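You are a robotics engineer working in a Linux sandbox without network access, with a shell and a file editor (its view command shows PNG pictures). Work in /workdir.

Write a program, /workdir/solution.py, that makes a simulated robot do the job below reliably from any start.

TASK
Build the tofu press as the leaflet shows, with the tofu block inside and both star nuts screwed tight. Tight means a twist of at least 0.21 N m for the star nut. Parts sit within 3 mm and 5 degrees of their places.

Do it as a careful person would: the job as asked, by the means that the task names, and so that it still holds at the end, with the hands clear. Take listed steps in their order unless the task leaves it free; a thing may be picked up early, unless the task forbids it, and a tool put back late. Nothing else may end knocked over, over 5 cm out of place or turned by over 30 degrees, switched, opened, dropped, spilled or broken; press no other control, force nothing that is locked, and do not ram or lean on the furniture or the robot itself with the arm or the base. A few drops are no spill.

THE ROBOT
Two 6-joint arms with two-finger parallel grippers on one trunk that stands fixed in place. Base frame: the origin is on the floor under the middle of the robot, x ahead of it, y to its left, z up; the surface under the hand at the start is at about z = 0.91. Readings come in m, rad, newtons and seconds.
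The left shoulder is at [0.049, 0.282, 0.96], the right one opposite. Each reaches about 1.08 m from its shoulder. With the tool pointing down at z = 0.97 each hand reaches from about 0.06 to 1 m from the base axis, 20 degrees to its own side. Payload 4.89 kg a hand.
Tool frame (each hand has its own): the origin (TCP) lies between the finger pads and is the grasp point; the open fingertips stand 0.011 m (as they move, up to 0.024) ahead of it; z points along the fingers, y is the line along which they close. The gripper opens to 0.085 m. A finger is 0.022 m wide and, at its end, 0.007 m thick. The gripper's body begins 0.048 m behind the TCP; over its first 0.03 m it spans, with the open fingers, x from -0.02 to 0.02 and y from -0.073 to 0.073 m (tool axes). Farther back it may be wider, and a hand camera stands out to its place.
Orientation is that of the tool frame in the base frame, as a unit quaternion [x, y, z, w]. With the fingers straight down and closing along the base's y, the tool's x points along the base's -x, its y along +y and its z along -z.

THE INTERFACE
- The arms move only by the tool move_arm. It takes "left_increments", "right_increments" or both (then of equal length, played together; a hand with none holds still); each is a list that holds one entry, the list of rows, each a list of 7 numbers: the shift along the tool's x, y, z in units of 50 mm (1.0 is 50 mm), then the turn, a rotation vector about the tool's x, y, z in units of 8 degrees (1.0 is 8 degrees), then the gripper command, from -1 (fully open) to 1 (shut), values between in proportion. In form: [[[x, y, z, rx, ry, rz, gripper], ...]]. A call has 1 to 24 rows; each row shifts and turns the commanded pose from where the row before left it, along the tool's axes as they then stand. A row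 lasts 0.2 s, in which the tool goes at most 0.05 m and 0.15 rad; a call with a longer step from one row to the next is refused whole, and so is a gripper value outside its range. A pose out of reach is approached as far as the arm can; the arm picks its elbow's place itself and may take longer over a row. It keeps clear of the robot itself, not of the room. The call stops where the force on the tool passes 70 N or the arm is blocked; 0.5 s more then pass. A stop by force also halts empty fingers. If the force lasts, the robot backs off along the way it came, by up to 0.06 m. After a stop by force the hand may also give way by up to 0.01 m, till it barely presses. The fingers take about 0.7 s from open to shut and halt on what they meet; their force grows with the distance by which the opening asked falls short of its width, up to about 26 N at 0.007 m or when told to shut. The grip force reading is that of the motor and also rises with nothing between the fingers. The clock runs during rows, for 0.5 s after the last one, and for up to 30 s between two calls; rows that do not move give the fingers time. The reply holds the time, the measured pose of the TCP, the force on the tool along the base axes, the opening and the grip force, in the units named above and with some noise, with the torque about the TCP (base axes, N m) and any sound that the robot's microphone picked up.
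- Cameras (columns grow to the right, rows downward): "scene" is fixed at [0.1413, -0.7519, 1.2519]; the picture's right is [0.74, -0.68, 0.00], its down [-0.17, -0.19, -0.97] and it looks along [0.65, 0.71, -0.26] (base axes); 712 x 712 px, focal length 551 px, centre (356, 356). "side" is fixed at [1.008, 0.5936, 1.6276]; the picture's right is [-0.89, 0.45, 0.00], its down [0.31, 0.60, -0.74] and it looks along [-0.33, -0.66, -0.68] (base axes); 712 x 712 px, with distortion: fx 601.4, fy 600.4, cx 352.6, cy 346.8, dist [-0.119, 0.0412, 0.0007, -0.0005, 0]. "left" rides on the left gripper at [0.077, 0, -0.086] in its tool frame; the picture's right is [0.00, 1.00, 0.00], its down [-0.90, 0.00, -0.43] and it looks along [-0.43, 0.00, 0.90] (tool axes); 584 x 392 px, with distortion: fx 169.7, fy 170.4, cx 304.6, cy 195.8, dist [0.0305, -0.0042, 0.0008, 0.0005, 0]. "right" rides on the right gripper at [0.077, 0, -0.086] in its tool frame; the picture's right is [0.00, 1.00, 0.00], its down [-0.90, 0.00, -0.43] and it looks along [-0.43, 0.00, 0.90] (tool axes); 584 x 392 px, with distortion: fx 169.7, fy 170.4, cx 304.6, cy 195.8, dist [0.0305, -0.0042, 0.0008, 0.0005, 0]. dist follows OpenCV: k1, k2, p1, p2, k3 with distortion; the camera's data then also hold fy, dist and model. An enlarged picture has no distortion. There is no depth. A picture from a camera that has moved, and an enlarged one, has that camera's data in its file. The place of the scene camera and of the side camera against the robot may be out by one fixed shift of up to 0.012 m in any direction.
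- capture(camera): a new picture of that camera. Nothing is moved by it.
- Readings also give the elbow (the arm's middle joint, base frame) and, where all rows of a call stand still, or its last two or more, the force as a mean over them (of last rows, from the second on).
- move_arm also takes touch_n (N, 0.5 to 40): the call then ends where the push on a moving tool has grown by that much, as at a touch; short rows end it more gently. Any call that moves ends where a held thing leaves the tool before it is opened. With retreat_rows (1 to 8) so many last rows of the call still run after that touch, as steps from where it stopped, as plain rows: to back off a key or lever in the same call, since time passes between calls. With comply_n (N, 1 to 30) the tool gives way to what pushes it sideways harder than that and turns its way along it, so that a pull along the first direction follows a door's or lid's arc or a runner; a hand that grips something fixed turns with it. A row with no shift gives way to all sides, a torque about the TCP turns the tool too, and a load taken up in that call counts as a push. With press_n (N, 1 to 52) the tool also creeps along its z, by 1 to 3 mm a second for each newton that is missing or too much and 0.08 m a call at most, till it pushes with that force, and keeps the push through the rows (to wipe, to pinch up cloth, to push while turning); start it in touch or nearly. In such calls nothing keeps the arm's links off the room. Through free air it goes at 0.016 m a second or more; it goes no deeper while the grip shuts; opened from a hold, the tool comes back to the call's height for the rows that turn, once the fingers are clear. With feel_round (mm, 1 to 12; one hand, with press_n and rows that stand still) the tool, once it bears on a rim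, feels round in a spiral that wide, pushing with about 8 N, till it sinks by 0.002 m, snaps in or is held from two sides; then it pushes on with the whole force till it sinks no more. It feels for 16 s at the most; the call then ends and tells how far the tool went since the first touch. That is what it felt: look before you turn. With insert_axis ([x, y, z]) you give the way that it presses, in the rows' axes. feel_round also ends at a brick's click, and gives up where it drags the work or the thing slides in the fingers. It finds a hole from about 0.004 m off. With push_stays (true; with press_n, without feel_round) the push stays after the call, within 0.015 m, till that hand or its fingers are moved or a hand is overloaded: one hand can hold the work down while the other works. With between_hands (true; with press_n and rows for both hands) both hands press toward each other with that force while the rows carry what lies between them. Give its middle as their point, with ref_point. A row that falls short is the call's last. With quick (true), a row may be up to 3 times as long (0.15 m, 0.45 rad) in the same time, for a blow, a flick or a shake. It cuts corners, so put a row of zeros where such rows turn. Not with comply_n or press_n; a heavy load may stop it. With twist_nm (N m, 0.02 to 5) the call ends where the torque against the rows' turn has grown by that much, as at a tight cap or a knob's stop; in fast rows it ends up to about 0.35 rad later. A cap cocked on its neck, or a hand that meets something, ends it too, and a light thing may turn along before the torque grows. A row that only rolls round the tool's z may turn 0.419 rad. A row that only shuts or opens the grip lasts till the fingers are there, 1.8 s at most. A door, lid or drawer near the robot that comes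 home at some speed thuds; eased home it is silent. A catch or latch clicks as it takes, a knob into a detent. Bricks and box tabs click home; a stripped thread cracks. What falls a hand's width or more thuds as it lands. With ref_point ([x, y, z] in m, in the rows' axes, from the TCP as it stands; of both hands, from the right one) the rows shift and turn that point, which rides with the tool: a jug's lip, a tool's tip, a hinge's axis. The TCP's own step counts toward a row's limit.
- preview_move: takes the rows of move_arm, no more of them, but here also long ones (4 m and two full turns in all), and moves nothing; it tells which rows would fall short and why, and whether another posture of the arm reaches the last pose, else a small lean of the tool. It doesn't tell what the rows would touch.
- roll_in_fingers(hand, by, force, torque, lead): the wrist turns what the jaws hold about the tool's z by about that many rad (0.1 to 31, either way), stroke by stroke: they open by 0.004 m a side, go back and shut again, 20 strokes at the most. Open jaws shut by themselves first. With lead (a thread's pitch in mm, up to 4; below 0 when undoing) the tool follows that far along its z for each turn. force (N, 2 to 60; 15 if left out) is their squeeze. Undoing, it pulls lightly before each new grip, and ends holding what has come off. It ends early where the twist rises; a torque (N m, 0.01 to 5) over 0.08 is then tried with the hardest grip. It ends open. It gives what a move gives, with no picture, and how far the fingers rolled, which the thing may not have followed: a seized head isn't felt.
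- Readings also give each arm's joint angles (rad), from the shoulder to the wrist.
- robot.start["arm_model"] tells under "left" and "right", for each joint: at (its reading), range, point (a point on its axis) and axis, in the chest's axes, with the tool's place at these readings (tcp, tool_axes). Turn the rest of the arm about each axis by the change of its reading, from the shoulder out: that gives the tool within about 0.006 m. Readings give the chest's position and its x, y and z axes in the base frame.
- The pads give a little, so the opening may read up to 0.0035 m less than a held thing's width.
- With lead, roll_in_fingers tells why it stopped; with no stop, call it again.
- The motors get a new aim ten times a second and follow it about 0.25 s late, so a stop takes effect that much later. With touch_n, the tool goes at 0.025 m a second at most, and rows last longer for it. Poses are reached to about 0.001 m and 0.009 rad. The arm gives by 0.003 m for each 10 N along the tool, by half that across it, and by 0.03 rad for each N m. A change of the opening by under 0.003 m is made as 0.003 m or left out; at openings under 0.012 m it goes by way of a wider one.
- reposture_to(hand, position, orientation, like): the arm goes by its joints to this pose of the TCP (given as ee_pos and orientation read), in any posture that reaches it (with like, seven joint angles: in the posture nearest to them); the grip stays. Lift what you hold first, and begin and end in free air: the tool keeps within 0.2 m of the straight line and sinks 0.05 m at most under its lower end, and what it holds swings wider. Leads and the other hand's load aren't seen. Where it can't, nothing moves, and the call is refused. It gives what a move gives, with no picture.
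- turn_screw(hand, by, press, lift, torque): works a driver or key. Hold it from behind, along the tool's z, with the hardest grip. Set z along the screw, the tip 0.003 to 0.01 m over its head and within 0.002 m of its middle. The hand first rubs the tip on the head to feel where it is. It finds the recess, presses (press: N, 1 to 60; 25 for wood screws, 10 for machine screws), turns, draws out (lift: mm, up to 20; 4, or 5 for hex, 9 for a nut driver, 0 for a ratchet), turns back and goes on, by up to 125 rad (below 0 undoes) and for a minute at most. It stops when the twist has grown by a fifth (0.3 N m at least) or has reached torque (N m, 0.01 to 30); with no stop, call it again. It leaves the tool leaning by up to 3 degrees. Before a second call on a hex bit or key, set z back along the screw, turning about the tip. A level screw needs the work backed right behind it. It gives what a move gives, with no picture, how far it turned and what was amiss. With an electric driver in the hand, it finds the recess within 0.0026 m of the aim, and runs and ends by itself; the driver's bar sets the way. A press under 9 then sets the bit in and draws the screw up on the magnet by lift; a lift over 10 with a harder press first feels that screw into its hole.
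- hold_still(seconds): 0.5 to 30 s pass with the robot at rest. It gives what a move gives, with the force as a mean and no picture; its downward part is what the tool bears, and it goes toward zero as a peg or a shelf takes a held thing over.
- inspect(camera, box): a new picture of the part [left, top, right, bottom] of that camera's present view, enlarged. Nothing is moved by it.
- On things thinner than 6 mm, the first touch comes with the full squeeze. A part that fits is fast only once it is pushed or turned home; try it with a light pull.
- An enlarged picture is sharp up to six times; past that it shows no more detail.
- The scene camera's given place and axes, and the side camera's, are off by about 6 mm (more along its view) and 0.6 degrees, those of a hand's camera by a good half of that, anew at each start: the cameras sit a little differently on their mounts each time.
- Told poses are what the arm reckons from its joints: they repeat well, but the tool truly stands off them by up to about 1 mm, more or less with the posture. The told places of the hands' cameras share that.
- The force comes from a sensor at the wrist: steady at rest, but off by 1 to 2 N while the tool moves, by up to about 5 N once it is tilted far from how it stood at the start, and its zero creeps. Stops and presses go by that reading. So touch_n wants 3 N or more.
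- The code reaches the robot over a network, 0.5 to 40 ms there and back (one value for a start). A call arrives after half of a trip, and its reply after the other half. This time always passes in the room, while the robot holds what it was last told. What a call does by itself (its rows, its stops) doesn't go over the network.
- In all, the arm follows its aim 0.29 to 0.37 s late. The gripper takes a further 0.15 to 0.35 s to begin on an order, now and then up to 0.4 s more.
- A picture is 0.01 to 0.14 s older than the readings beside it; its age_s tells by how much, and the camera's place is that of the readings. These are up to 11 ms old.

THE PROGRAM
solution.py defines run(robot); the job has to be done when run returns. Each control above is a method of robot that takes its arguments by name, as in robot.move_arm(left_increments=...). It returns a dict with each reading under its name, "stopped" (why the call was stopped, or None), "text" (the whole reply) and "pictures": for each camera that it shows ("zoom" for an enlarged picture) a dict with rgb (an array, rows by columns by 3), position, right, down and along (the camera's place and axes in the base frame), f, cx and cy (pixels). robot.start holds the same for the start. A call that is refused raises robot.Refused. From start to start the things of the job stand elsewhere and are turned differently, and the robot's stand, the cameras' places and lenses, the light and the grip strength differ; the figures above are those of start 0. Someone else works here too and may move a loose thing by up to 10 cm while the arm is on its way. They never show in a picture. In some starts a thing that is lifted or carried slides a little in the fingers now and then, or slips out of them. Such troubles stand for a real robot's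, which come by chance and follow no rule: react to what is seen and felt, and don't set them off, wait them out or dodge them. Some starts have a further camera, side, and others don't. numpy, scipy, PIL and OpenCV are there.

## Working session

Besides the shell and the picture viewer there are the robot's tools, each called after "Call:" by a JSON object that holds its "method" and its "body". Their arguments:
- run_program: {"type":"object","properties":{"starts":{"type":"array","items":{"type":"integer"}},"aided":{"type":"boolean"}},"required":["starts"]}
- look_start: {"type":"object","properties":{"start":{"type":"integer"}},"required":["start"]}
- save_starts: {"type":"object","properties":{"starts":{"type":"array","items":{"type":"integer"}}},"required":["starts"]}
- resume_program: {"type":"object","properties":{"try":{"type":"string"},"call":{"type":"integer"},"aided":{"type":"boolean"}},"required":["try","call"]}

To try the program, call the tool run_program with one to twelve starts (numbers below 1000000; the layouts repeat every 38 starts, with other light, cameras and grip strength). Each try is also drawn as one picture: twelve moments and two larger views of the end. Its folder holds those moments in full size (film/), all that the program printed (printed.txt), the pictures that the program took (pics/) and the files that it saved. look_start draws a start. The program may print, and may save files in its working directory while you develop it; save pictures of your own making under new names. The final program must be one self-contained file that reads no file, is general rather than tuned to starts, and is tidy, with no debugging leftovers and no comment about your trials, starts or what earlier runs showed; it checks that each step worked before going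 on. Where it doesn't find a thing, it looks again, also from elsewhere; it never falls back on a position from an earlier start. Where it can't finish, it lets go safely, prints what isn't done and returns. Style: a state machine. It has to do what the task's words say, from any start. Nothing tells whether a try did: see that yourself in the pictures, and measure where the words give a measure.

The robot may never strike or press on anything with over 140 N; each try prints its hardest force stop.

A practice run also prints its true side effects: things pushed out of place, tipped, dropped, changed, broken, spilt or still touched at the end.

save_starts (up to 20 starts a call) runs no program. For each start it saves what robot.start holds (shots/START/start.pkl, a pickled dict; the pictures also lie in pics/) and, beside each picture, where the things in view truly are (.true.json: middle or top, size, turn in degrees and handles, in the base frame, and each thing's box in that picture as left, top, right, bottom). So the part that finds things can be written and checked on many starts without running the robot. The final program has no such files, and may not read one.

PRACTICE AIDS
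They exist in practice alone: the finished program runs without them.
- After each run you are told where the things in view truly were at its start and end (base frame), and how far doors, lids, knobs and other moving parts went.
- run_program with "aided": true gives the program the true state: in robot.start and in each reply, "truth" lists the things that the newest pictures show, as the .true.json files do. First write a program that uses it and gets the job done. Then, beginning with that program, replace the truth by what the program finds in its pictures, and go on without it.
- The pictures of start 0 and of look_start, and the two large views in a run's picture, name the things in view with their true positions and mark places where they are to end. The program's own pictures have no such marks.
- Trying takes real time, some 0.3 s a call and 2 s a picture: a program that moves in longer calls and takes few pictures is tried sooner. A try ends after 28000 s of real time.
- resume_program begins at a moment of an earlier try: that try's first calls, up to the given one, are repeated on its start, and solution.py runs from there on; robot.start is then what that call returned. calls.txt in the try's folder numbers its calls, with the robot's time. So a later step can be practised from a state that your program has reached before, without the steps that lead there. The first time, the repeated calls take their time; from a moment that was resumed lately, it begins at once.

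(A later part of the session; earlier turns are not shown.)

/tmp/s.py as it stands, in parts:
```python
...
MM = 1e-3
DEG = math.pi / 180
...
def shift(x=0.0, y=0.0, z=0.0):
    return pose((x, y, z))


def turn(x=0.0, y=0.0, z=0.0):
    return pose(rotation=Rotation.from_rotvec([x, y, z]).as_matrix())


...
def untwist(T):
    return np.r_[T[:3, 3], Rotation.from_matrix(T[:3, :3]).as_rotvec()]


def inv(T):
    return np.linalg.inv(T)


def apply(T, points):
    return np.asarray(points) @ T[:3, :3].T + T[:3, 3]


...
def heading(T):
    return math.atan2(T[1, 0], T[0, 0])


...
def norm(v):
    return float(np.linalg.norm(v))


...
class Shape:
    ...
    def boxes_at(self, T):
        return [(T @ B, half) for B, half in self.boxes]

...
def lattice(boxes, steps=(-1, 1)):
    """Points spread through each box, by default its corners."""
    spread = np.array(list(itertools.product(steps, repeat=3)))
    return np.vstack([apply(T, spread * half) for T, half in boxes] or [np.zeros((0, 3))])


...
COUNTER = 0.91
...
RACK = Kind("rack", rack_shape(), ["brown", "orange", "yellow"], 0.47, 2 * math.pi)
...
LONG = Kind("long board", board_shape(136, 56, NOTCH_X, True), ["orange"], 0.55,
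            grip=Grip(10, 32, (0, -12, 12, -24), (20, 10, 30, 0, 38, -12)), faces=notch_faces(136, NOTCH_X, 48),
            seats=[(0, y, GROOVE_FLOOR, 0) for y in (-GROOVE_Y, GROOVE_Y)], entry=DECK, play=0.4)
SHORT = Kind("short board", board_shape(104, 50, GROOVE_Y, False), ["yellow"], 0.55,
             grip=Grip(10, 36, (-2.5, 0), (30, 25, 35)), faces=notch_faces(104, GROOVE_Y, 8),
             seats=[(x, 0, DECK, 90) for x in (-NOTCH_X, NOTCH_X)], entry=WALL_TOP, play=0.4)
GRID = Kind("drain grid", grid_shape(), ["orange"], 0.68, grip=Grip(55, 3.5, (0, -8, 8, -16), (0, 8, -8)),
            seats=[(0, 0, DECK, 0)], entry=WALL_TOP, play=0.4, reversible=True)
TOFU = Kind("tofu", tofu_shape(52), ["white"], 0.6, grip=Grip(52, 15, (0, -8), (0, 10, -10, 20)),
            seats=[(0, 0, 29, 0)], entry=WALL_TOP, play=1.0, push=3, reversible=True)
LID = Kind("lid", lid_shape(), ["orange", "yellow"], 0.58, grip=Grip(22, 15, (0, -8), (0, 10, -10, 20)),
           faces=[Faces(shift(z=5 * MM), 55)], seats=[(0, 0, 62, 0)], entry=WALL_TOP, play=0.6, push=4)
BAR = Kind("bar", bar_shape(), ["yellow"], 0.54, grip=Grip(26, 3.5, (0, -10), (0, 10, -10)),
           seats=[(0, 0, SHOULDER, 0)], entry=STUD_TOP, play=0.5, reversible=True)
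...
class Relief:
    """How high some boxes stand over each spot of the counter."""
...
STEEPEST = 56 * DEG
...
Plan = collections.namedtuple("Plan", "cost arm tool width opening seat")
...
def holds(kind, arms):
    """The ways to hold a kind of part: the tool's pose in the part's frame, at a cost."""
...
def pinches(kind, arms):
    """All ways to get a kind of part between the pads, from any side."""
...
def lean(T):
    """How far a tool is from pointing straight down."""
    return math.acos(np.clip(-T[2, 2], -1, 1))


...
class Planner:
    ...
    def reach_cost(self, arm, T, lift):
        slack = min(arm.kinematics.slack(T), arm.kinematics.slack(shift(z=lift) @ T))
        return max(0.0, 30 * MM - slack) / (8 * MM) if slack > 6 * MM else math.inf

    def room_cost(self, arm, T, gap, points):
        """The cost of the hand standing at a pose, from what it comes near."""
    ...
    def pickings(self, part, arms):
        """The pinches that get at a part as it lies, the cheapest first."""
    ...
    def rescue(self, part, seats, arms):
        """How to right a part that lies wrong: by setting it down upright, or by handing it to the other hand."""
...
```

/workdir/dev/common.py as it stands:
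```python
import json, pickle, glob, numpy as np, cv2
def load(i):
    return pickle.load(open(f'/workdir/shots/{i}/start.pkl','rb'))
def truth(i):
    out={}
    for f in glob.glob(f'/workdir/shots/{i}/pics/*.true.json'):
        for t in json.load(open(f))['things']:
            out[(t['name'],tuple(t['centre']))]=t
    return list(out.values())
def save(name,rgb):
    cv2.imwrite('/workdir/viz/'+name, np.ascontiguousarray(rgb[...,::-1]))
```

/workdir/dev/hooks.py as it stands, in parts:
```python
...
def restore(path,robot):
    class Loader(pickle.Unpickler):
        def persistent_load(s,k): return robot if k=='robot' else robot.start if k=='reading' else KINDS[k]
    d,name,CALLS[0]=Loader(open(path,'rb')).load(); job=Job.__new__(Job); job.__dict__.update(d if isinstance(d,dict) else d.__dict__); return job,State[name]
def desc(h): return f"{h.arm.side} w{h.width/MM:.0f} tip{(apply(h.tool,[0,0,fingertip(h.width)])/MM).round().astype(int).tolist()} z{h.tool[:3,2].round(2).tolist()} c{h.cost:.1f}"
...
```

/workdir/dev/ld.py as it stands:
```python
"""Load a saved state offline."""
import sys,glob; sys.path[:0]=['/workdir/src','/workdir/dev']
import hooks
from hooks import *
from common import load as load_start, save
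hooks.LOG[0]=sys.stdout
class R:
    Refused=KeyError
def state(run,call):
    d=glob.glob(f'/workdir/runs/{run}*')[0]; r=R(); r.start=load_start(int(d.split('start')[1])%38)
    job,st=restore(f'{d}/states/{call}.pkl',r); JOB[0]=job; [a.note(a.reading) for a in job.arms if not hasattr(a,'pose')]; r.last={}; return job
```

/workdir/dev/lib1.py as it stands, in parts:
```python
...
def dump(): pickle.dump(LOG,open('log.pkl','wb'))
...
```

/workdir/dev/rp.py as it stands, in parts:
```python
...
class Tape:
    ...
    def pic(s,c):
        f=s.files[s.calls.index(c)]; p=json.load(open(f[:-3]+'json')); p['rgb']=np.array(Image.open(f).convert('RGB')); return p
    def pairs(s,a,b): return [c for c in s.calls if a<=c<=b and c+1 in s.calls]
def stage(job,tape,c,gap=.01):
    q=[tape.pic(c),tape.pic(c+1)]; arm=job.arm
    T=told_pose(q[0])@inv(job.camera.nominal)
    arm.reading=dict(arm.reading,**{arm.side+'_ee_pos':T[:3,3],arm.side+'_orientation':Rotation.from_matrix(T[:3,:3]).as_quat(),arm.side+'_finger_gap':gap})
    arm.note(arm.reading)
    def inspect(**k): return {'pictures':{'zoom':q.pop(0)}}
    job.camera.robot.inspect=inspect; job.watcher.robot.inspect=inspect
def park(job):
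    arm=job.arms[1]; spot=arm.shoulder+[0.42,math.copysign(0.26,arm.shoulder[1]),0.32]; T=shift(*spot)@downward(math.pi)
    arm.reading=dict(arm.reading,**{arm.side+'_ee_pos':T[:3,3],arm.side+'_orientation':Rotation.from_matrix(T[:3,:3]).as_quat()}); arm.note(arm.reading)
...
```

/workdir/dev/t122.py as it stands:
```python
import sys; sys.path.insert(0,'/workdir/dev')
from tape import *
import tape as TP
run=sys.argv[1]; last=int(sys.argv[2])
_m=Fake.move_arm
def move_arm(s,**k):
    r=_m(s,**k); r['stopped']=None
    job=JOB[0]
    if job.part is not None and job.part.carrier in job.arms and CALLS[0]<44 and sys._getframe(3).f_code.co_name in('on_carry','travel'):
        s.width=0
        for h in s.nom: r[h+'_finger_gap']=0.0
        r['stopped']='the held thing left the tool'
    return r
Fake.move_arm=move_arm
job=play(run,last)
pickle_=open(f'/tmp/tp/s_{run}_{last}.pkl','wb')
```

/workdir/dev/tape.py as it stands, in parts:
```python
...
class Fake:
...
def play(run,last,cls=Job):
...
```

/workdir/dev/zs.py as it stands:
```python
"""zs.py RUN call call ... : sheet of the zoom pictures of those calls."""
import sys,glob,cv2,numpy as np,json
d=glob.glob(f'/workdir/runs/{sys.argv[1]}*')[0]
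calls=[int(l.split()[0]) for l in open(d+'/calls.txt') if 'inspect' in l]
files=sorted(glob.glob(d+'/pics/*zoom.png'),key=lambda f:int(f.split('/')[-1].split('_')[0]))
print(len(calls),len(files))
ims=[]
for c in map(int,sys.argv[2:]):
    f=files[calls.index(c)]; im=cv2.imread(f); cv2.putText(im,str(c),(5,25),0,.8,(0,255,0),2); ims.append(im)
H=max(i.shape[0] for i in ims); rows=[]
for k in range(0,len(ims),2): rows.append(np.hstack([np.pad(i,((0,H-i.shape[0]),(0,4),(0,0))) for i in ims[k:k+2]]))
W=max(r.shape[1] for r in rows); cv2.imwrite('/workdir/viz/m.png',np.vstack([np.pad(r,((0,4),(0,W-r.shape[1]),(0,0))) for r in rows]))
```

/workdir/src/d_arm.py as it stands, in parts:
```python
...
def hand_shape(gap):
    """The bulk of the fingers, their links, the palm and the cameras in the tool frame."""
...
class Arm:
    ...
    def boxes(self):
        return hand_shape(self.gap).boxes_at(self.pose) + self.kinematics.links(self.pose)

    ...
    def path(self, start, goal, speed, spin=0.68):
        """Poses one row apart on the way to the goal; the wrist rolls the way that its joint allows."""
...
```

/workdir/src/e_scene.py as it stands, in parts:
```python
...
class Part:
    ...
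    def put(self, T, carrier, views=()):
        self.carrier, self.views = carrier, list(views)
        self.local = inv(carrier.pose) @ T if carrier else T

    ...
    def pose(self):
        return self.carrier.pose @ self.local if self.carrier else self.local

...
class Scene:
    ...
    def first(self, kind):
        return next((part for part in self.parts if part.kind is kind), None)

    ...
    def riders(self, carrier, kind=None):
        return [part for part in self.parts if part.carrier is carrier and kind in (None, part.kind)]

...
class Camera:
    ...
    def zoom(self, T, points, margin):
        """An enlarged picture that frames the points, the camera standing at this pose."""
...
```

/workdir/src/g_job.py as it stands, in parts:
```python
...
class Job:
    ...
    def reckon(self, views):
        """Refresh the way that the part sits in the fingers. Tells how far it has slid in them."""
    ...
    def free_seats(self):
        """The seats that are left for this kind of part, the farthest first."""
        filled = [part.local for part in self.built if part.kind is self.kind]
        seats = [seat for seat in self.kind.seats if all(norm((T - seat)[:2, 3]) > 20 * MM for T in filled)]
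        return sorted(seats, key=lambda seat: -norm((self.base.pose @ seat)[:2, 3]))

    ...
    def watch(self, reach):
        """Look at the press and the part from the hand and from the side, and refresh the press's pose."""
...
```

```bash
cd /workdir && cat >> dev/t122.py <<'EOF'
import copy
class Sv(pickle.Pickler):
    def persistent_id(s,o):
        if isinstance(o,Kind): return o.name
        if isinstance(o,Fake): return 'robot'
        if isinstance(o,dict) and 'left_ee_pos' in o: return 'reading'
del job.__dict__['seize']
Sv(pickle_).dump((job.__dict__,'PLAN',last)); pickle_.close()
EOF
sed -i 's/^import copy$//' dev/t122.py; cd /tmp/tp && python /workdir/dev/t122.py 057_start122 48 >/dev/null 2>&1; mkdir -p /workdir/runs/057_start122/states && cp /tmp/tp/s_057_start122_48.pkl /workdir/runs/057_start122/states/48.pkl; cat > /workdir/dev/u122.py <<'EOF'
import sys; sys.path.insert(0,'/workdir/dev')
from ld import *
job=state('057_start122',48); sc=job.scene; pl=job.planner; part=job.part
for p in sc.parts: print(p.kind.name,p.pose[:3,3].round(3).tolist(),round(heading(p.pose)/DEG))
rack=sc.first(RACK)
rack.put(shift(.920,.280,COUNTER)@turn(z=(-140)*DEG)@shift(0,22*MM),None); print(rack.pose[:3,3], [ (p.kind.name,p.pose[:3,3].round(3).tolist()) for p in sc.riders(rack)])
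T=shift(1.011,.176,.915)@turn(z=-139*DEG)@turn(x=-90*DEG)@shift(z=-28*MM)
print(apply(T,[0,0,.056]),apply(T,[0,0,0]))
part.put(T,None,part.views)
t=time.time(); f=pl.pickings(part,job.arms); print(len(f),time.time()-t)
for h in f[:8]: print(desc(h))
points, relief = sc.points(part), Relief(sc.boxes(part))
import collections; why=collections.Counter()
for hold in pinches(part.kind,job.arms):
    T,gap=part.pose@hold.tool,hold.opening
    if lean(T)>=STEEPEST: continue
    r=pl.reach_cost(hold.arm,T,25*MM)<math.inf
    g=relief.gap(lattice(hand_shape(gap).boxes_at(T),(-1,0,1)))>1.2*MM
    why[hold.arm.side,round(hold.width/MM),'reach' if r else '-', 'free' if g else '-', 'room' if r and g and pl.room_cost(hold.arm,T,gap,points)<math.inf else '-']+=1
for k,v in sorted(why.items()): print(k,v)
t=time.time(); r=pl.rescue(part,job.free_seats(),job.arms); print(r and r.cost,time.time()-t)
EOF
python /workdir/dev/u122.py; grep -n "class Relief" -A45 /workdir/src/*.py | cut -d- -f3- | head -70
```

```text
base [0.796, 0.036, 0.91] 46
bar [0.714, 0.151, 0.91] 38
rack [0.935, 0.264, 0.91] -139
long board [0.949, 0.247, 0.915] -139
long board [0.972, 0.215, 0.938] -140
short board [0.92, 0.28, 0.915] -139
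short board [0.891, 0.314, 0.915] -139
scale [1.052, 0.02, 0.91] 135
star nut [0.485, -0.157, 0.91] 9
tofu [0.592, -0.052, 0.915] 33
dish [0.592, -0.052, 0.91] 33
lid [0.669, -0.144, 0.91] 116
drain grid [0.574, -0.238, 0.91] 10
star nut [0.475, -0.087, 0.91] 1
[0.93 0.26 0.91] [('long board', [0.948, 0.246, 0.915]), ('short board', [0.92, 0.28, 0.915]), ('short board', [0.892, 0.314, 0.915])]
[1.03 0.15 0.92] [0.99 0.2  0.92]
0 0.6851892471313477
('left', 12, '-', '-', '-') 10
('left', 12, '-', 'free', '-') 14
('left', 56, '-', '-', '-') 252
('left', 56, 'reach', '-', '-') 36
('right', 12, '-', '-', '-') 10
('right', 12, '-', 'free', '-') 14
('right', 56, '-', '-', '-') 282
('right', 56, 'reach', '-', '-') 6
None 1.2551732063293457
/workdir/src/c_xsearch.py:26:class Relief:
    """How high some boxes stand over each spot of the counter."""

    CELL = 2 * MM

    def __init__(self, boxes):
        self.map = np.full(np.ceil(np.ptp(WORKSPACE, axis=0) / self.CELL).astype(int), COUNTER)
        for T, half in boxes:
            points = apply(T, np.stack(np.meshgrid(*(np.linspace(-h, h, int(2 * h / MM) + 2) for h in half)), -1))
            np.maximum.at(self.map, self.cells(points), points[..., 2])
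        self.map = ndimage.grey_erosion(self.map, 3)

    def cells(self, points):
        index = ((points[..., :2] - WORKSPACE[0]) / self.CELL).astype(int).clip(0, np.array(self.map.shape) - 1)
        return index[..., 0], index[..., 1]

    def gap(self, points):
        """How far each set of points could still fall."""
        return (points[..., 2] - self.map[self.cells(points)]).min(-1)


class Clues:
    """A view's colour, and for each direction its distances to the edges that no known segment explains."""

    BINS = 12

    def __init__(self, view, colours, explained):
        self.view, self.colour = view, likeness(view.lab, colours)
        dy, dx = np.gradient(view.lab, axis=(0, 1))
        slope = np.sqrt((dx * dx + dy * dy).sum(2)) * 50 / np.clip(view.lab[..., 0], 25, 50)
        angle = np.arctan2(2 * (dx * dy).sum(2), (dx * dx - dy * dy).sum(2)) / 2
        rows, columns = np.indices(slope.shape, np.float32)
        edges = slope > 2.2
        for side in (-1, 1):
            beside = columns + side * np.cos(angle), rows + side * np.sin(angle)
            edges &= slope >= cv2.remap(slope, *beside, cv2.INTER_LINEAR)
        known, layers = np.rint(view.project(explained)).astype(np.int32), []
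        for way in np.arange(self.BINS) * math.pi / self.BINS:
            fresh = (edges & (np.abs(wrap(angle + math.pi / 2 - way, math.pi)) < 16 * DEG)).astype(np.uint8)
            alike = np.abs(wrap(self.slant(view.project(explained)) - way, math.pi)) < 35 * DEG
            cv2.polylines(fresh, list(known[alike]), False, 0, 3)
            layers.append(cv2.distanceTransform(1 - fresh, cv2.DIST_L2, 3))
        self.distance = np.array(layers)

    @staticmethod
    def slant(segments):
```

```bash
cd /workdir && cat dev/sub.py | head -20; grep -n "^def heading" -A4 src/a_*.py; grep -n "^def circle" -A5 src/a_*.py; cat dev/stub.py; cat dev/x8.py | head -12; python dev/zs.py 057_start124 $(awk '/inspect/{print $1}' runs/057_start124/calls.txt | awk '$1>215 && $1<262' | head -8 | tr '\n' ' '); awk '{printf "%s:%s:%s ", $1,int($2),$4}' runs/057_start124/calls.txt | sed 's/move_arm/m/g; s/inspect/I/g' | cut -c1700-3300
```

```text
def sub(p,*pairs):
    p='/workdir/'+p; s=open(p).read()
    for a,b in zip(pairs[::2],pairs[1::2]):
        assert s.count(a)==1,(p,a,s.count(a)); s=s.replace(a,b)
    open(p,'w').write(s)
59:def heading(T):
60-    return math.atan2(T[1, 0], T[0, 0])
61-
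62-
63-def wrap(angle, period=2 * math.pi):
91:def circle(radius, count=24):
92-    a = np.arange(count) * 2 * math.pi / count
93-    return np.c_[np.cos(a), np.sin(a)] * np.reshape(radius, (-1, 1))
94-
95-
96-class Shape:
import sys; sys.path.insert(0,'/workdir/dev')
from hooks import run
"""Logic experiments: false beliefs and false alarms."""
import sys,os; sys.path[:0]=['/workdir/src','/workdir/dev']
import hooks
from hooks import *
K=int(os.getcwd().split('start')[-1]); done=set()
def once(tag,cond):
    if cond and tag not in done: done.add(tag); P('INJECT',tag); return True
def make(tags,last=9):
    class X(Job):
        def on_carry(s):
            for k in(0,2,5,7,8):
                if once(f'base{k}',f'base{k}' in tags and s.step==k): s.base.put(shift(-.045,.03)@s.base.pose@turn(z=10*DEG),None)
277 277
:267:I 186:267:I 187:269:m 188:271:m 189:271:I 190:271:I 191:277:m 192:283:m 193:284:m 194:284:I 195:285:m 196:288:m 197:289:m 198:291:m 199:292:m 200:298:m 201:303:m 202:303:I 203:303:I 204:305:m 205:307:m 206:307:I 207:307:I 208:309:m 209:310:m 210:316:m 211:319:m 212:319:I 213:319:I 214:321:m 215:322:m 216:322:I 217:322:I 218:329:m 219:333:m 220:333:I 221:334:m 222:336:m 223:342:m 224:343:m 225:347:m 226:347:I 227:356:m 228:356:I 229:365:m 230:365:I 231:395:m 232:395:I 233:396:m 234:398:m 235:400:m 236:402:m 237:403:m 238:408:m 239:408:I 240:408:I 241:412:m 242:414:m 243:414:I 244:414:I 245:416:m 246:417:m 247:418:m 248:420:m 249:420:I 250:420:I 251:422:m 252:424:m 253:424:I 254:424:I 255:429:m 256:429:I 257:430:m 258:432:m 259:432:I 260:434:m 261:435:m 262:437:m 263:437:I 264:438:m 265:442:m 266:442:I 267:443:I 268:445:m 269:447:m 270:447:I 271:447:I 272:448:m 273:452:m 274:452:I 275:452:I 276:454:m 277:455:m 278:455:I 279:455:I 280:460:m 281:460:I 282:461:m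 283:463:m 284:465:m 285:467:m 286:467:m 287:472:m 288:472:I 289:472:I 290:474:m 291:476:m 292:476:I 293:476:I 294:478:m 295:481:m 296:481:I 297:481:I 298:483:m 299:484:m 300:484:I 301:485:I 302:489:m 303:489:I 304:490:m 305:492:m 306:493:m 307:495:m 308:496:m 309:500:m 310:500:I 311:500:I 312:502:m 313:504:m 314:504:I 315:504:I 316:506:m 317:508:m 318:508:I 319:508:I 320:510:m 321:511:m 322:511:I 323:511:I 324:513:m 325:513:I 326:513:I 327:515:m 328:516:m 329:518:m 330:518:I 331:518:I 332:520:m 333:521:m 334:521:I 335:521:I 336:523:m 337:525:m 338:525:I 339:525:I 340:527:m 341:528:m 342:528:I 343:528:I 344:530:m 345:
```

View /workdir/viz/m.png

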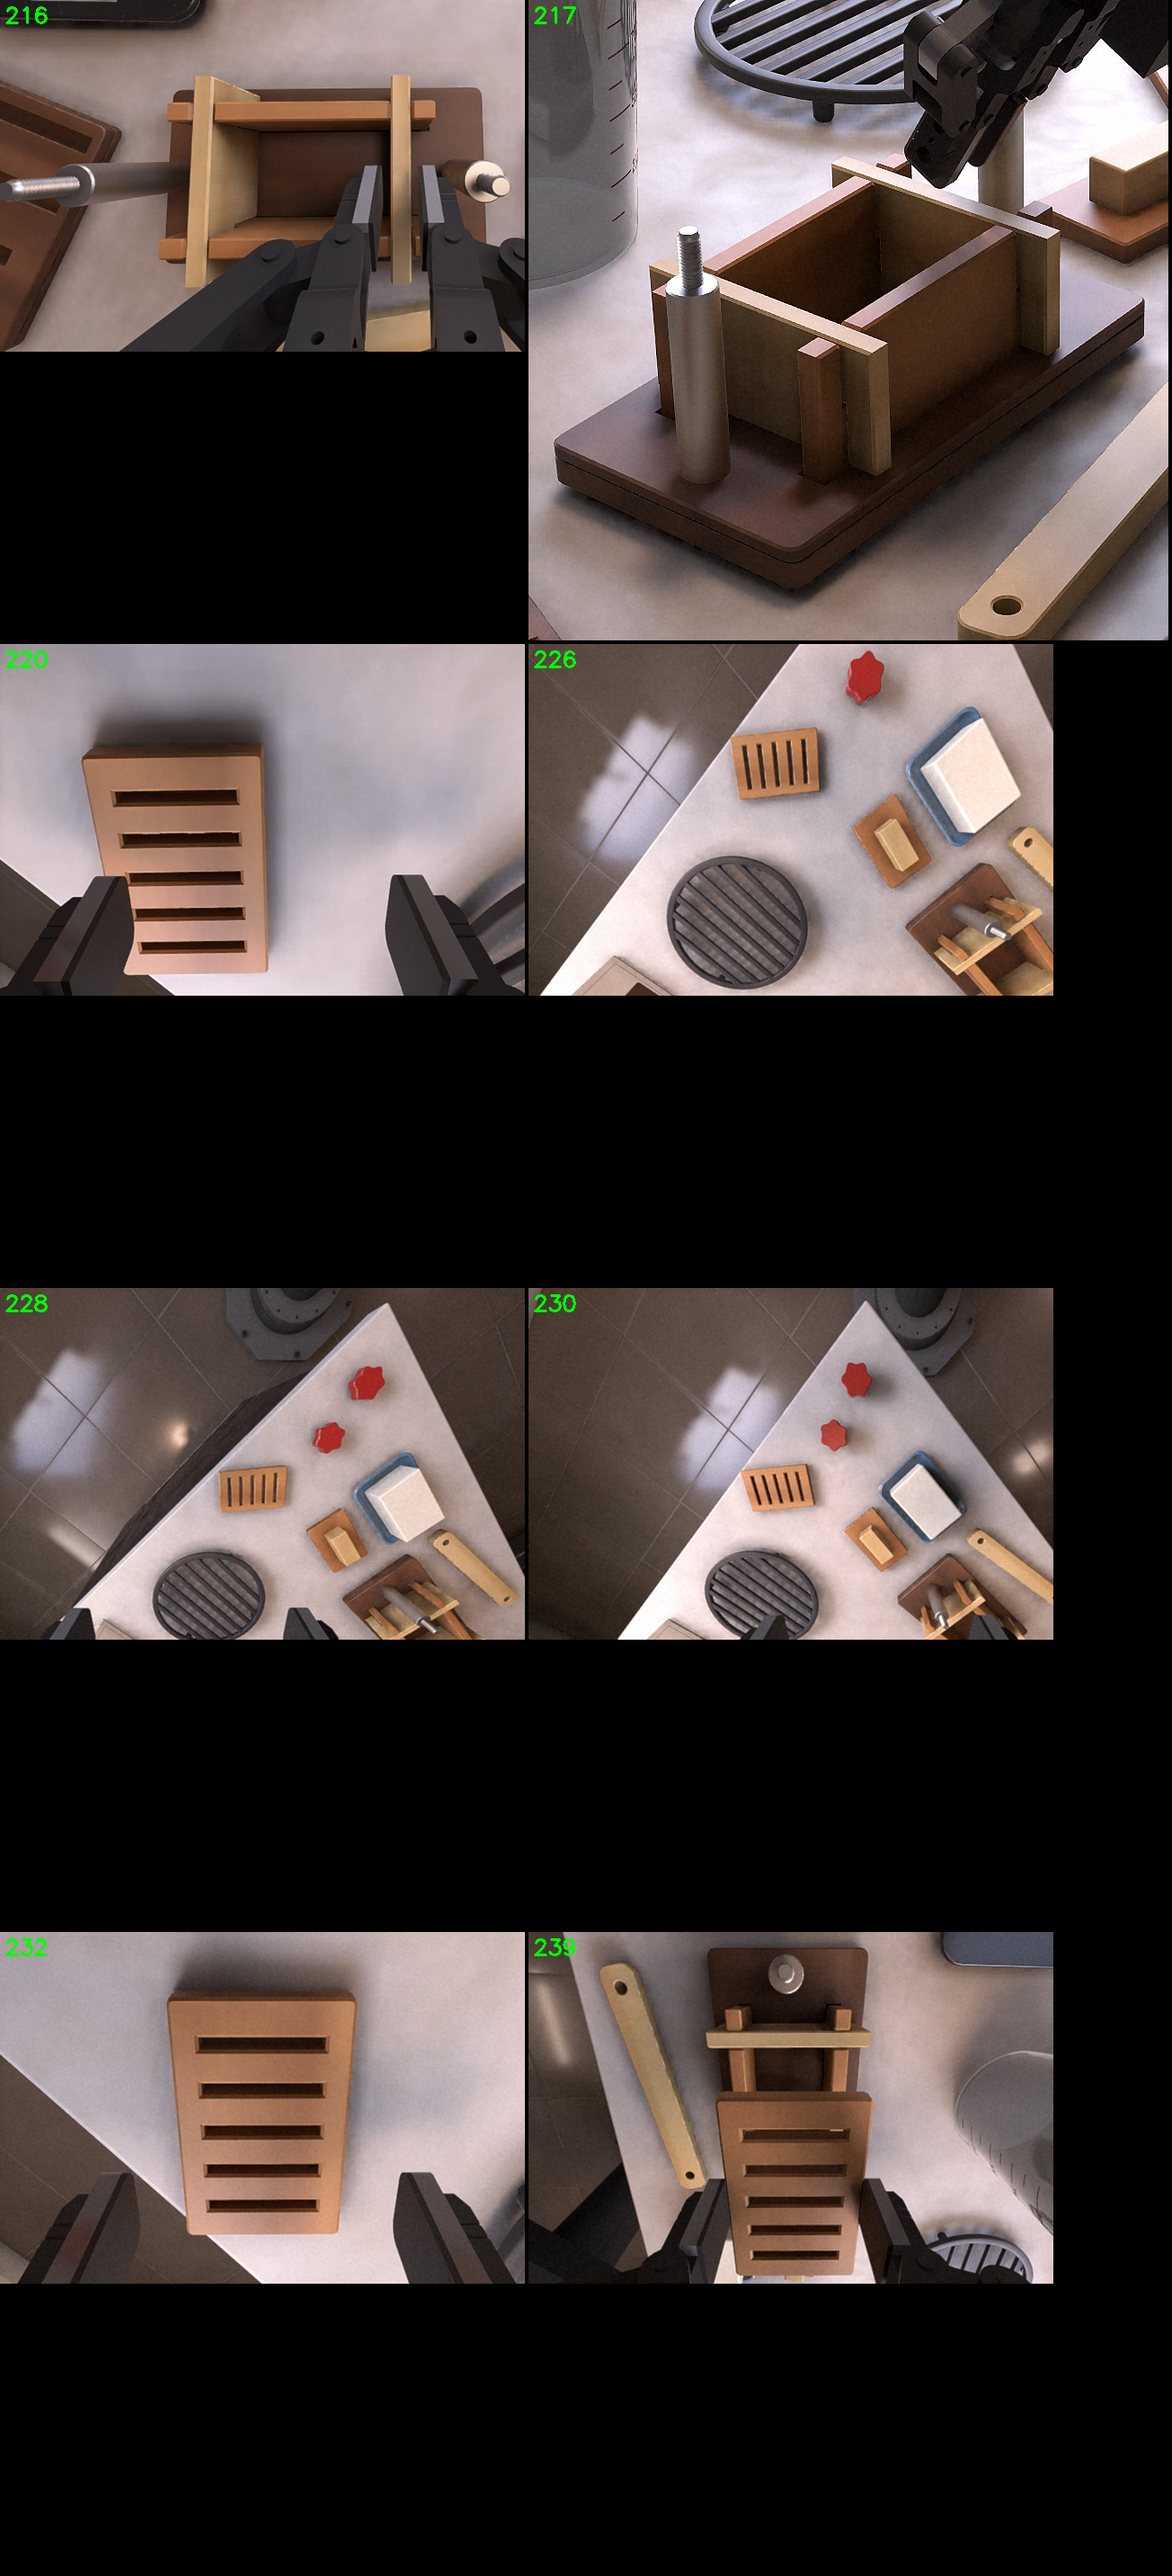

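```bash
cd /workdir && python dev/zs.py 057_start124 318 319 334 335 && python - <<'EOF'
import cv2
im=cv2.imread('/workdir/viz/m.png'); cv2.imwrite('/workdir/viz/m.png',cv2.resize(im,None,fx=.8,fy=.8,interpolation=cv2.INTER_AREA))
EOF
```

```text
277 277
```

View /workdir/viz/m.png

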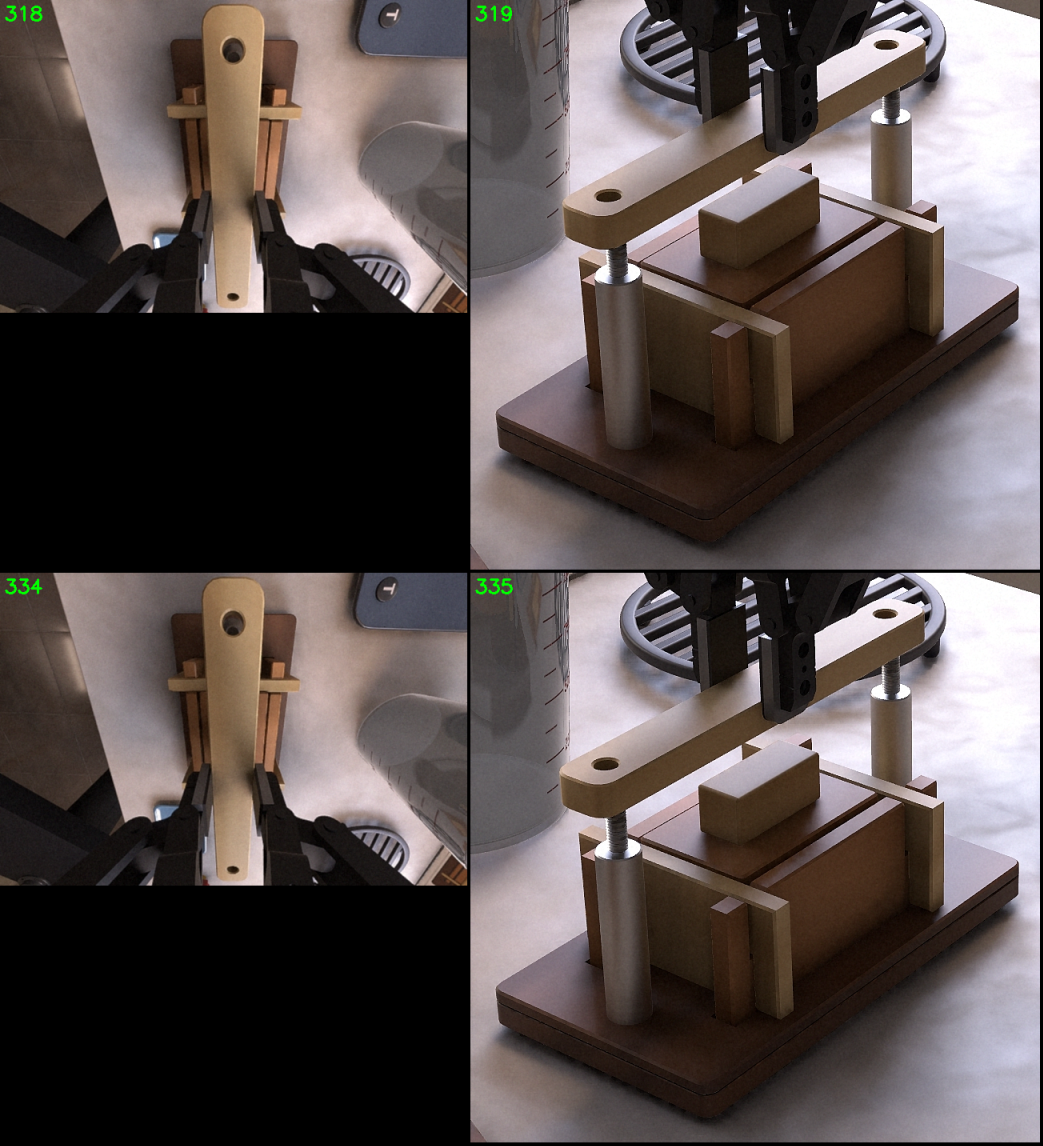

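```bash
cd /tmp/tp && (timeout 560 python /workdir/dev/tape.py 057_start124 600 > /tmp/tp/124.log 2>&1; grep -c . /tmp/tp/124.log; awk -F'[][]' '$2>=302 && $2<=375' /tmp/tp/124.log | grep -v " scan \| calibrate \| refine \| best_of \|align\|grip \|feel\|settle\|reckon bar r10" | sed 's/  */ /g' | cut -c1-150 | head -90)
```

```text
1502
[303] TAPE differs by [ -90.87 65.13 -214.3 ]
[310] TAPE differs by [ -21.99 -220.93 -95.6 ]
[311] TAPE differs by [ 91.48 729.22 167.78]
[314] TAPE differs by [ 164.48 110.14 -131.55]
[315] TAPE differs by [171.97 630.96 173.56]
[318] TAPE differs by [ -31.66 268.87 -143.46]
[319] TAPE differs by [ 89.59 1098.34 172.66]
[322] TAPE differs by [ 43.79 140.19 -133. ]
[323] TAPE differs by [-128.49 479.56 165.87]
[325] TAPE differs by [ -65.42 -163.75 -139.8 ]
[326] TAPE differs by [-53.98 376.09 163.28]
[330] TAPE differs by [ -15.68 -287.97 -134.23]
[331] TAPE differs by [141.97 550.96 173.56]
[334] TAPE differs by [ 94.35 -408.11 -131.17]
[335] TAPE differs by [261.97 650.96 173.56]
[338] TAPE differs by [ 364.77 12.61 -134.22]
[339] TAPE differs by [371.97 530.96 173.56]
[342] TAPE differs by [ 204.4 180.61 -130.75]
[343] TAPE differs by [375.22 987.09 172.08]
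[346] TAPE differs by [ 312.99 60.39 -136.58]
[347] TAPE differs by [ 326.75 1017.7 171.66]
[350] TAPE differs by [ 412.74 410.43 -132.12]
[351] TAPE differs by [419.59 928.34 172.66]
[351] PRINT find: the base was not found
[351] == RECOVER step 5 right sim 0 real 310 cpu 369
[351] == FIND step 5 right sim 0 real 310 cpu 369
[353] TAPE differs by [ -41.46 40.81 -140.1 ]
[354] TAPE differs by [ 51.88 840.57 172.66]
[358] TAPE differs by [ 6.1 -114.88 -134.45]
[359] TAPE differs by [-11.06 709.68 165.75]
[362] TAPE differs by [ 55.52 82.56 -136.7 ]
[363] TAPE differs by [ 35.28 627.17 173.56]
[366] TAPE differs by [ -97.06 -116.98 -143.15]
[367] TAPE differs by [ 22.63 730.84 167.48]
[371] TAPE differs by [ -19.97 -219.08 -95.36]
[372] TAPE differs by [ 91.48 729.22 167.78]
[375] TAPE differs by [ 164.71 111.22 -131.4 ]
```

```bash
cd /tmp/tp && grep "mount\|PRINT" 124.log | head -8; grep "watch base" 124.log | awk -F'[][]' '$2>200 && $2<260' | tail -2; cat > /workdir/dev/t124.py <<'EOF'
import sys; sys.path.insert(0,'/workdir/dev')
from tape import *
import rp
run='057_start124'
f=f'/tmp/tp/s124.pkl'
if not os.path.exists(f):
    hooks.LOG[0]=open('/dev/null','w'); job=play(run,int(sys.argv[1]))
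    class Sv(pickle.Pickler):
        def persistent_id(s,o):
            if isinstance(o,Kind): return o.name
            if isinstance(o,Fake): return 'robot'
            if isinstance(o,dict) and 'left_ee_pos' in o: return 'reading'
    del job.__dict__['seize']
    with open(f,'wb') as h: Sv(h).dump((job.__dict__,'PLAN',0))
hooks.LOG[0]=open('/dev/null','w')
r=Fake(run,0); job,_=restore(f,r); JOB[0]=job; tape=Tape(run)
base=job.base; base.put(shift(.739,.008,COUNTER)@turn(z=heading(base.pose)),None); print(heading(base.pose)/DEG)
job.built=[]
for k in (LONG,SHORT,GRID,TOFU,LID):
    for p,s in zip([p for p in job.scene.parts if p.kind is k],k.seats): p.put(base.pose@s,base); job.built.append(p)
p=tape.pic(310); 
job.part=bar=job.scene.first(BAR)
side=sys.argv[2]; job.arms.sort(key=lambda a:a.side!=side); rp.park(job)
hold=next(holds(BAR,job.arms[:1]))
rp.stage(job,tape,310,.026); seat=min((BAR.seats[0]@s for s in BAR.turns),key=lambda s:norm(untwist(inv(job.arm.pose)@base.pose@s@hold.tool)[3:]))
job.hold=job.plan=Plan(*hold,seat); bar.put(job.arm.pose@inv(hold.tool),job.arm)
for c in tape.pairs(310,int(sys.argv[3])):
    rp.stage(job,tape,c,.026)
    try: v=job.watch((10 if c==310 else 3)*MM); job.reckon(v)
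    except Trouble as t: print(c,t); continue
    ends=apply(inv(base.pose@seat)@bar.pose,[[-.086,0,0],[.086,0,0]])/MM
    print(c,len(v),ends.round(1).tolist(),'hand',(untwist(bar.local@hold.tool)/U).round(1).tolist(),'base',(base.pose[:3,3]/MM).round(1).tolist(),round(heading(base.pose)/DEG,2))
EOF
python - <<'EOF'
import json,glob
d='/workdir/runs/057_start124'
calls=[int(l.split()[0]) for l in open(d+'/calls.txt') if 'inspect' in l]
files=sorted(glob.glob(d+'/pics/*zoom.png'),key=lambda f:int(f.split('/')[-1].split('_')[0]))
print(json.load(open(files[calls.index(310)][:-3]+'json')))
EOF
```

```text
[10]    mount right [ 0.34 -3.02  3.19 -0.17  0.3   0.15] base [0.7377, 0.0078] 46.186450003690396
[22]    mount left [ 2.2  -0.17  2.69 -0.05  0.28  0.05] base [0.7376, 0.0077] 46.57195650034113
[220] PRINT fetch: the drain grid is not where it was
[275] PRINT insert: the tofu is not seen in the fingers
[281] PRINT carry: the press is not where it was
[351] PRINT find: the base was not found
[412] PRINT find: the base was not found
[412] PRINT Not done: tofu, lid, bar, star nut, star nut
[250]      v98 watch base r2 sup 0.69 firm 0.66 seen 0.65 d [-0.01 -0.04  0.59  0.03  0.1  -0.  ] 
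[254]      v100 watch base r5 sup 0.66 firm 0.65 seen 0.92 d [ 0.23 -0.    0.52  0.06  0.12  0.01] 
{'position': [0.7925, 0.0637, 1.184], 'right': [0.7207, -0.6932, -0.0028], 'down': [-0.6242, -0.6506, 0.4324], 'along': [-0.3016, -0.3099, -0.9017], 'f': 240.0, 'cx': 294.9, 'cy': 209.8, 'age_s': 0.024}
```

```bash
cd /tmp/tp && grep "plan \|== PLAN" 124.log | tail -4; time python /workdir/dev/t124.py 25 right 600 2>&1 | cut -c1-190 | awk 'NR<45 || NR%3==0'
```

```text
[230] == PLAN step 4 right sim 0 real 76 cpu 110
[230]    plan drain grid right cost 2.3 tool [ 0.    0.   23.71] tilt 0 seat [ 0.  0. 20.]
[254] == PLAN step 5 right sim 0 real 81 cpu 116
[254]    plan tofu right cost 1.8 tool [ 0.   0.  35.8] tilt 0 seat [ 0.  0. 29.]
46.57195650034113
310 2 [[-86.0, 0.6, 67.0], [86.0, -1.1, 65.8]] hand [-0.7, -0.9, -0.4, -0.8, -0.3, 0.3] base [738.1, 8.0, 910.5] 46.36
314 2 [[-84.7, -0.2, 23.4], [87.3, -2.0, 23.1]] hand [-0.8, -0.8, -0.1, -0.3, -0.4, 0.4] base [738.1, 8.1, 910.2] 46.36
318 2 [[-84.0, 0.5, 20.6], [88.0, 0.6, 20.3]] hand [-0.7, -0.7, -0.2, -0.4, -0.4, 0.4] base [738.2, 8.4, 910.4] 46.3
322 2 [[-82.8, 0.9, 23.3], [89.1, -0.4, 23.3]] hand [-1.1, -0.7, -0.2, -0.4, -0.4, 0.4] base [738.2, 7.9, 910.4] 46.29
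325 2 [[-83.6, 0.2, 24.2], [88.4, -0.9, 24.2]] hand [-1.1, -0.7, -0.3, -0.4, -0.4, 0.3] base [738.4, 8.0, 910.5] 46.21
330 2 [[-83.5, 0.4, 20.6], [88.5, -0.0, 20.3]] hand [-1.0, -0.8, -0.0, -0.4, -0.5, 0.4] base [737.9, 8.0, 910.2] 46.24
334 2 [[-83.6, 0.3, 23.8], [88.4, -0.0, 23.2]] hand [-1.0, -0.7, -0.1, -0.4, -0.5, 0.4] base [738.0, 7.9, 910.3] 46.26
338 2 [[-82.8, 0.9, 20.6], [89.1, 0.1, 20.3]] hand [-1.0, -0.7, -0.1, -0.4, -0.6, 0.4] base [738.2, 7.9, 910.3] 46.33
342 2 [[-84.8, -0.3, 24.1], [87.2, -0.9, 23.4]] hand [-1.0, -0.7, -0.2, -0.3, -0.6, 0.4] base [738.3, 8.0, 910.5] 46.24
346 2 [[-85.8, 0.9, 18.6], [86.2, -0.2, 17.3]] hand [-1.0, -0.7, -0.1, -0.4, -0.6, 0.4] base [738.2, 7.8, 910.4] 46.27
350 2 [[-83.0, 1.9, 23.5], [88.9, 0.1, 25.0]] hand [-1.0, -0.7, -0.2, -0.4, -0.6, 0.4] base [738.0, 8.1, 910.3] 46.34
353 2 [[-83.5, 1.5, 23.3], [88.5, -0.1, 24.9]] hand [-1.1, -0.7, -0.2, -0.4, -0.6, 0.4] base [738.1, 8.3, 910.3] 46.27
358 2 [[-83.4, 1.8, 20.7], [88.6, 0.7, 20.3]] hand [-0.9, -0.7, -0.2, -0.3, -0.7, 0.4] base [738.3, 8.0, 910.1] 46.33
362 2 [[-84.1, -0.6, 23.5], [87.9, -1.5, 23.0]] hand [-1.0, -0.7, -0.2, -0.3, -0.7, 0.3] base [738.1, 7.9, 910.4] 46.31
366 2 [[-83.9, -0.1, 20.5], [88.1, -0.6, 20.2]] hand [-1.0, -0.8, -0.1, -0.4, -0.8, 0.4] base [738.1, 8.2, 910.4] 46.26
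371 2 [[-83.7, 0.0, 67.2], [88.3, -0.4, 66.7]] hand [-1.1, -0.7, -0.6, -0.5, -0.7, 0.3] base [738.3, 8.1, 910.3] 46.32
375 2 [[-83.6, -0.1, 23.1], [88.4, -0.7, 23.8]] hand [-0.9, -0.7, -0.1, -0.4, -0.8, 0.4] base [738.1, 8.0, 910.1] 46.34
379 2 [[-84.2, 0.7, 20.5], [87.8, 0.1, 20.2]] hand [-0.9, -0.7, -0.3, -0.4, -0.8, 0.3] base [738.2, 8.0, 910.6] 46.32
383 2 [[-84.0, 0.7, 24.0], [88.0, -0.1, 24.2]] hand [-0.9, -0.7, -0.2, -0.4, -0.9, 0.4] base [737.9, 8.0, 909.9] 46.29
388 2 [[-83.9, 0.8, 20.6], [88.1, -0.4, 20.2]] hand [-0.9, -0.6, -0.1, -0.4, -0.9, 0.3] base [738.1, 7.9, 910.4] 46.3
392 2 [[-82.9, 0.9, 23.4], [89.1, 0.9, 24.0]] hand [-1.0, -0.7, -0.3, -0.3, -0.8, 0.4] base [738.2, 7.8, 910.4] 46.31
396 2 [[-83.1, 0.8, 20.6], [88.9, -0.2, 20.3]] hand [-0.9, -0.7, -0.2, -0.4, -0.9, 0.4] base [738.2, 8.0, 910.4] 46.29
400 2 [[-84.0, -0.1, 24.1], [88.0, -0.7, 23.8]] hand [-0.9, -0.6, -0.4, -0.3, -0.9, 0.3] base [738.1, 7.9, 910.4] 46.21
403 2 [[-84.6, 1.1, 23.9], [87.4, -0.1, 23.4]] hand [-0.9, -0.8, -0.1, -0.3, -0.9, 0.5] base [738.3, 8.3, 910.4] 46.24
407 2 [[-85.7, 0.5, 19.1], [86.3, -0.1, 18.9]] hand [-0.9, -0.7, -0.3, -0.4, -0.9, 0.3] base [738.4, 8.1, 910.5] 46.32
411 2 [[-83.3, 1.0, 24.1], [88.7, 0.5, 23.6]] hand [-0.9, -0.7, -0.2, -0.3, -0.9, 0.4] base [738.0, 8.1, 910.2] 46.24
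414 2 [[-83.0, 1.1, 23.1], [89.0, 0.6, 23.8]] hand [-0.9, -0.7, -0.3, -0.4, -0.9, 0.4] base [738.2, 7.7, 910.3] 46.27
417 2 [[-84.6, 1.3, 23.4], [87.4, 0.5, 23.0]] hand [-0.9, -0.7, -0.1, -0.3, -1.0, 0.4] base [738.4, 8.0, 910.4] 46.31
421 2 [[-83.3, 1.6, 20.6], [88.7, 0.5, 20.3]] hand [-0.9, -0.7, -0.4, -0.4, -1.0, 0.4] base [738.1, 7.8, 910.7] 46.28
425 2 [[-84.4, -0.5, 24.3], [87.6, -1.6, 23.7]] hand [-0.9, -0.7, -0.4, -0.4, -1.0, 0.4] base [738.2, 8.0, 910.5] 46.29
430 2 [[-84.4, -0.1, 20.4], [87.6, -1.0, 20.2]] hand [-0.9, -0.7, -0.2, -0.4, -1.1, 0.3] base [738.0, 8.1, 910.4] 46.27
435 2 [[-83.1, 0.7, 65.9], [88.9, -0.3, 66.7]] hand [-1.0, -0.7, -0.6, -0.5, -1.0, 0.3] base [738.2, 7.9, 910.5] 46.32
439 2 [[-84.1, 0.5, 23.9], [87.9, -0.6, 23.7]] hand [-0.8, -0.7, -0.2, -0.4, -1.1, 0.4] base [738.1, 7.8, 910.4] 46.29
444 2 [[-85.0, 0.6, 19.8], [87.0, -0.3, 19.4]] hand [-0.8, -0.7, -0.2, -0.4, -1.1, 0.3] base [738.3, 7.8, 910.4] 46.29
448 2 [[-83.3, 0.6, 23.7], [88.7, -0.2, 23.6]] hand [-0.9, -0.7, -0.3, -0.4, -1.1, 0.3] base [738.1, 7.9, 910.6] 46.26
451 2 [[-83.3, 0.7, 23.8], [88.7, -0.2, 23.7]] hand [-0.8, -0.7, -0.3, -0.3, -1.1, 0.4] base [738.2, 8.0, 910.5] 46.3
454 2 [[-83.0, 0.6, 23.9], [89.0, -0.1, 23.8]] hand [-0.4, -0.7, -0.4, -0.4, -1.1, 0.3] base [738.2, 8.0, 910.5] 46.29
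460 2 [[-84.7, 0.3, 20.0], [87.3, -0.3, 19.7]] hand [-0.8, -0.7, -0.1, -0.4, -1.2, 0.4] base [738.4, 8.2, 910.2] 46.27
464 2 [[-82.2, 0.7, 24.3], [89.8, -0.0, 24.0]] hand [-0.9, -0.7, -0.3, -0.4, -1.2, 0.3] base [738.2, 8.0, 910.4] 46.34
467 2 [[-82.2, 0.6, 24.1], [89.8, -0.0, 23.9]] hand [-0.8, -0.7, -0.3, -0.4, -1.2, 0.3] base [738.2, 8.1, 910.4] 46.31
470 2 [[-82.2, 0.6, 24.1], [89.8, -0.0, 23.9]] hand [-0.8, -0.7, -0.3, -0.4, -1.2, 0.3] base [738.3, 8.1, 910.4] 46.3
475 2 [[-83.1, 0.7, 20.6], [88.9, -0.3, 20.3]] hand [-0.8, -0.7, -0.2, -0.4, -1.2, 0.3] base [738.3, 8.2, 910.4] 46.29
479 2 [[-83.9, 0.8, 24.3], [88.1, -0.3, 24.3]] hand [-0.8, -0.7, -0.3, -0.4, -1.3, 0.3] base [738.3, 8.0, 910.6] 46.33
482 2 [[-84.5, -0.1, 24.0], [87.5, -0.7, 24.3]] hand [-0.8, -0.7, -0.4, -0.4, -1.2, 0.3] base [738.1, 7.9, 910.4] 46.17
495 2 [[-83.9, 1.7, 20.6], [88.1, 1.0, 20.3]] hand [-0.8, -0.7, -0.4, -0.4, -1.2, 0.4] base [738.4, 7.9, 910.3] 46.28
530 2 [[-85.7, -2.8, 61.8], [86.2, 0.1, 67.1]] hand [5.0, -2.0, 2.4, 0.1, -8.3, -0.5] base [738.3, 10.5, 909.1] 46.49
542 2 [[-84.1, -2.0, 23.9], [87.9, -1.6, 23.7]] hand [5.8, -1.9, 1.4, 0.4, -10.2, -0.5] base [738.5, 10.9, 909.5] 46.53
553 2 [[-84.0, -0.8, 24.0], [87.9, -2.0, 24.7]] hand [6.2, -2.1, 1.4, 0.3, -11.0, -0.2] base [738.7, 10.5, 909.2] 46.5
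566 2 [[-83.0, -2.5, 20.3], [89.0, -1.9, 20.4]] hand [6.0, -1.9, 1.5, 0.3, -10.9, -0.4] base [738.3, 10.6, 909.3] 46.49
578 2 [[-83.1, 0.2, 24.3], [88.9, -0.7, 24.1]] hand [6.2, -2.1, 1.4, 0.3, -11.0, -0.2] base [738.4, 10.5, 909.3] 46.49
591 2 [[-85.7, -2.9, 22.8], [86.3, -2.1, 23.0]] hand [6.2, -2.2, 1.3, 0.3, -11.2, -0.3] base [738.7, 10.8, 909.3] 46.57
real	1m21.496s
user	1m40.622s
sys	0m2.073s
```

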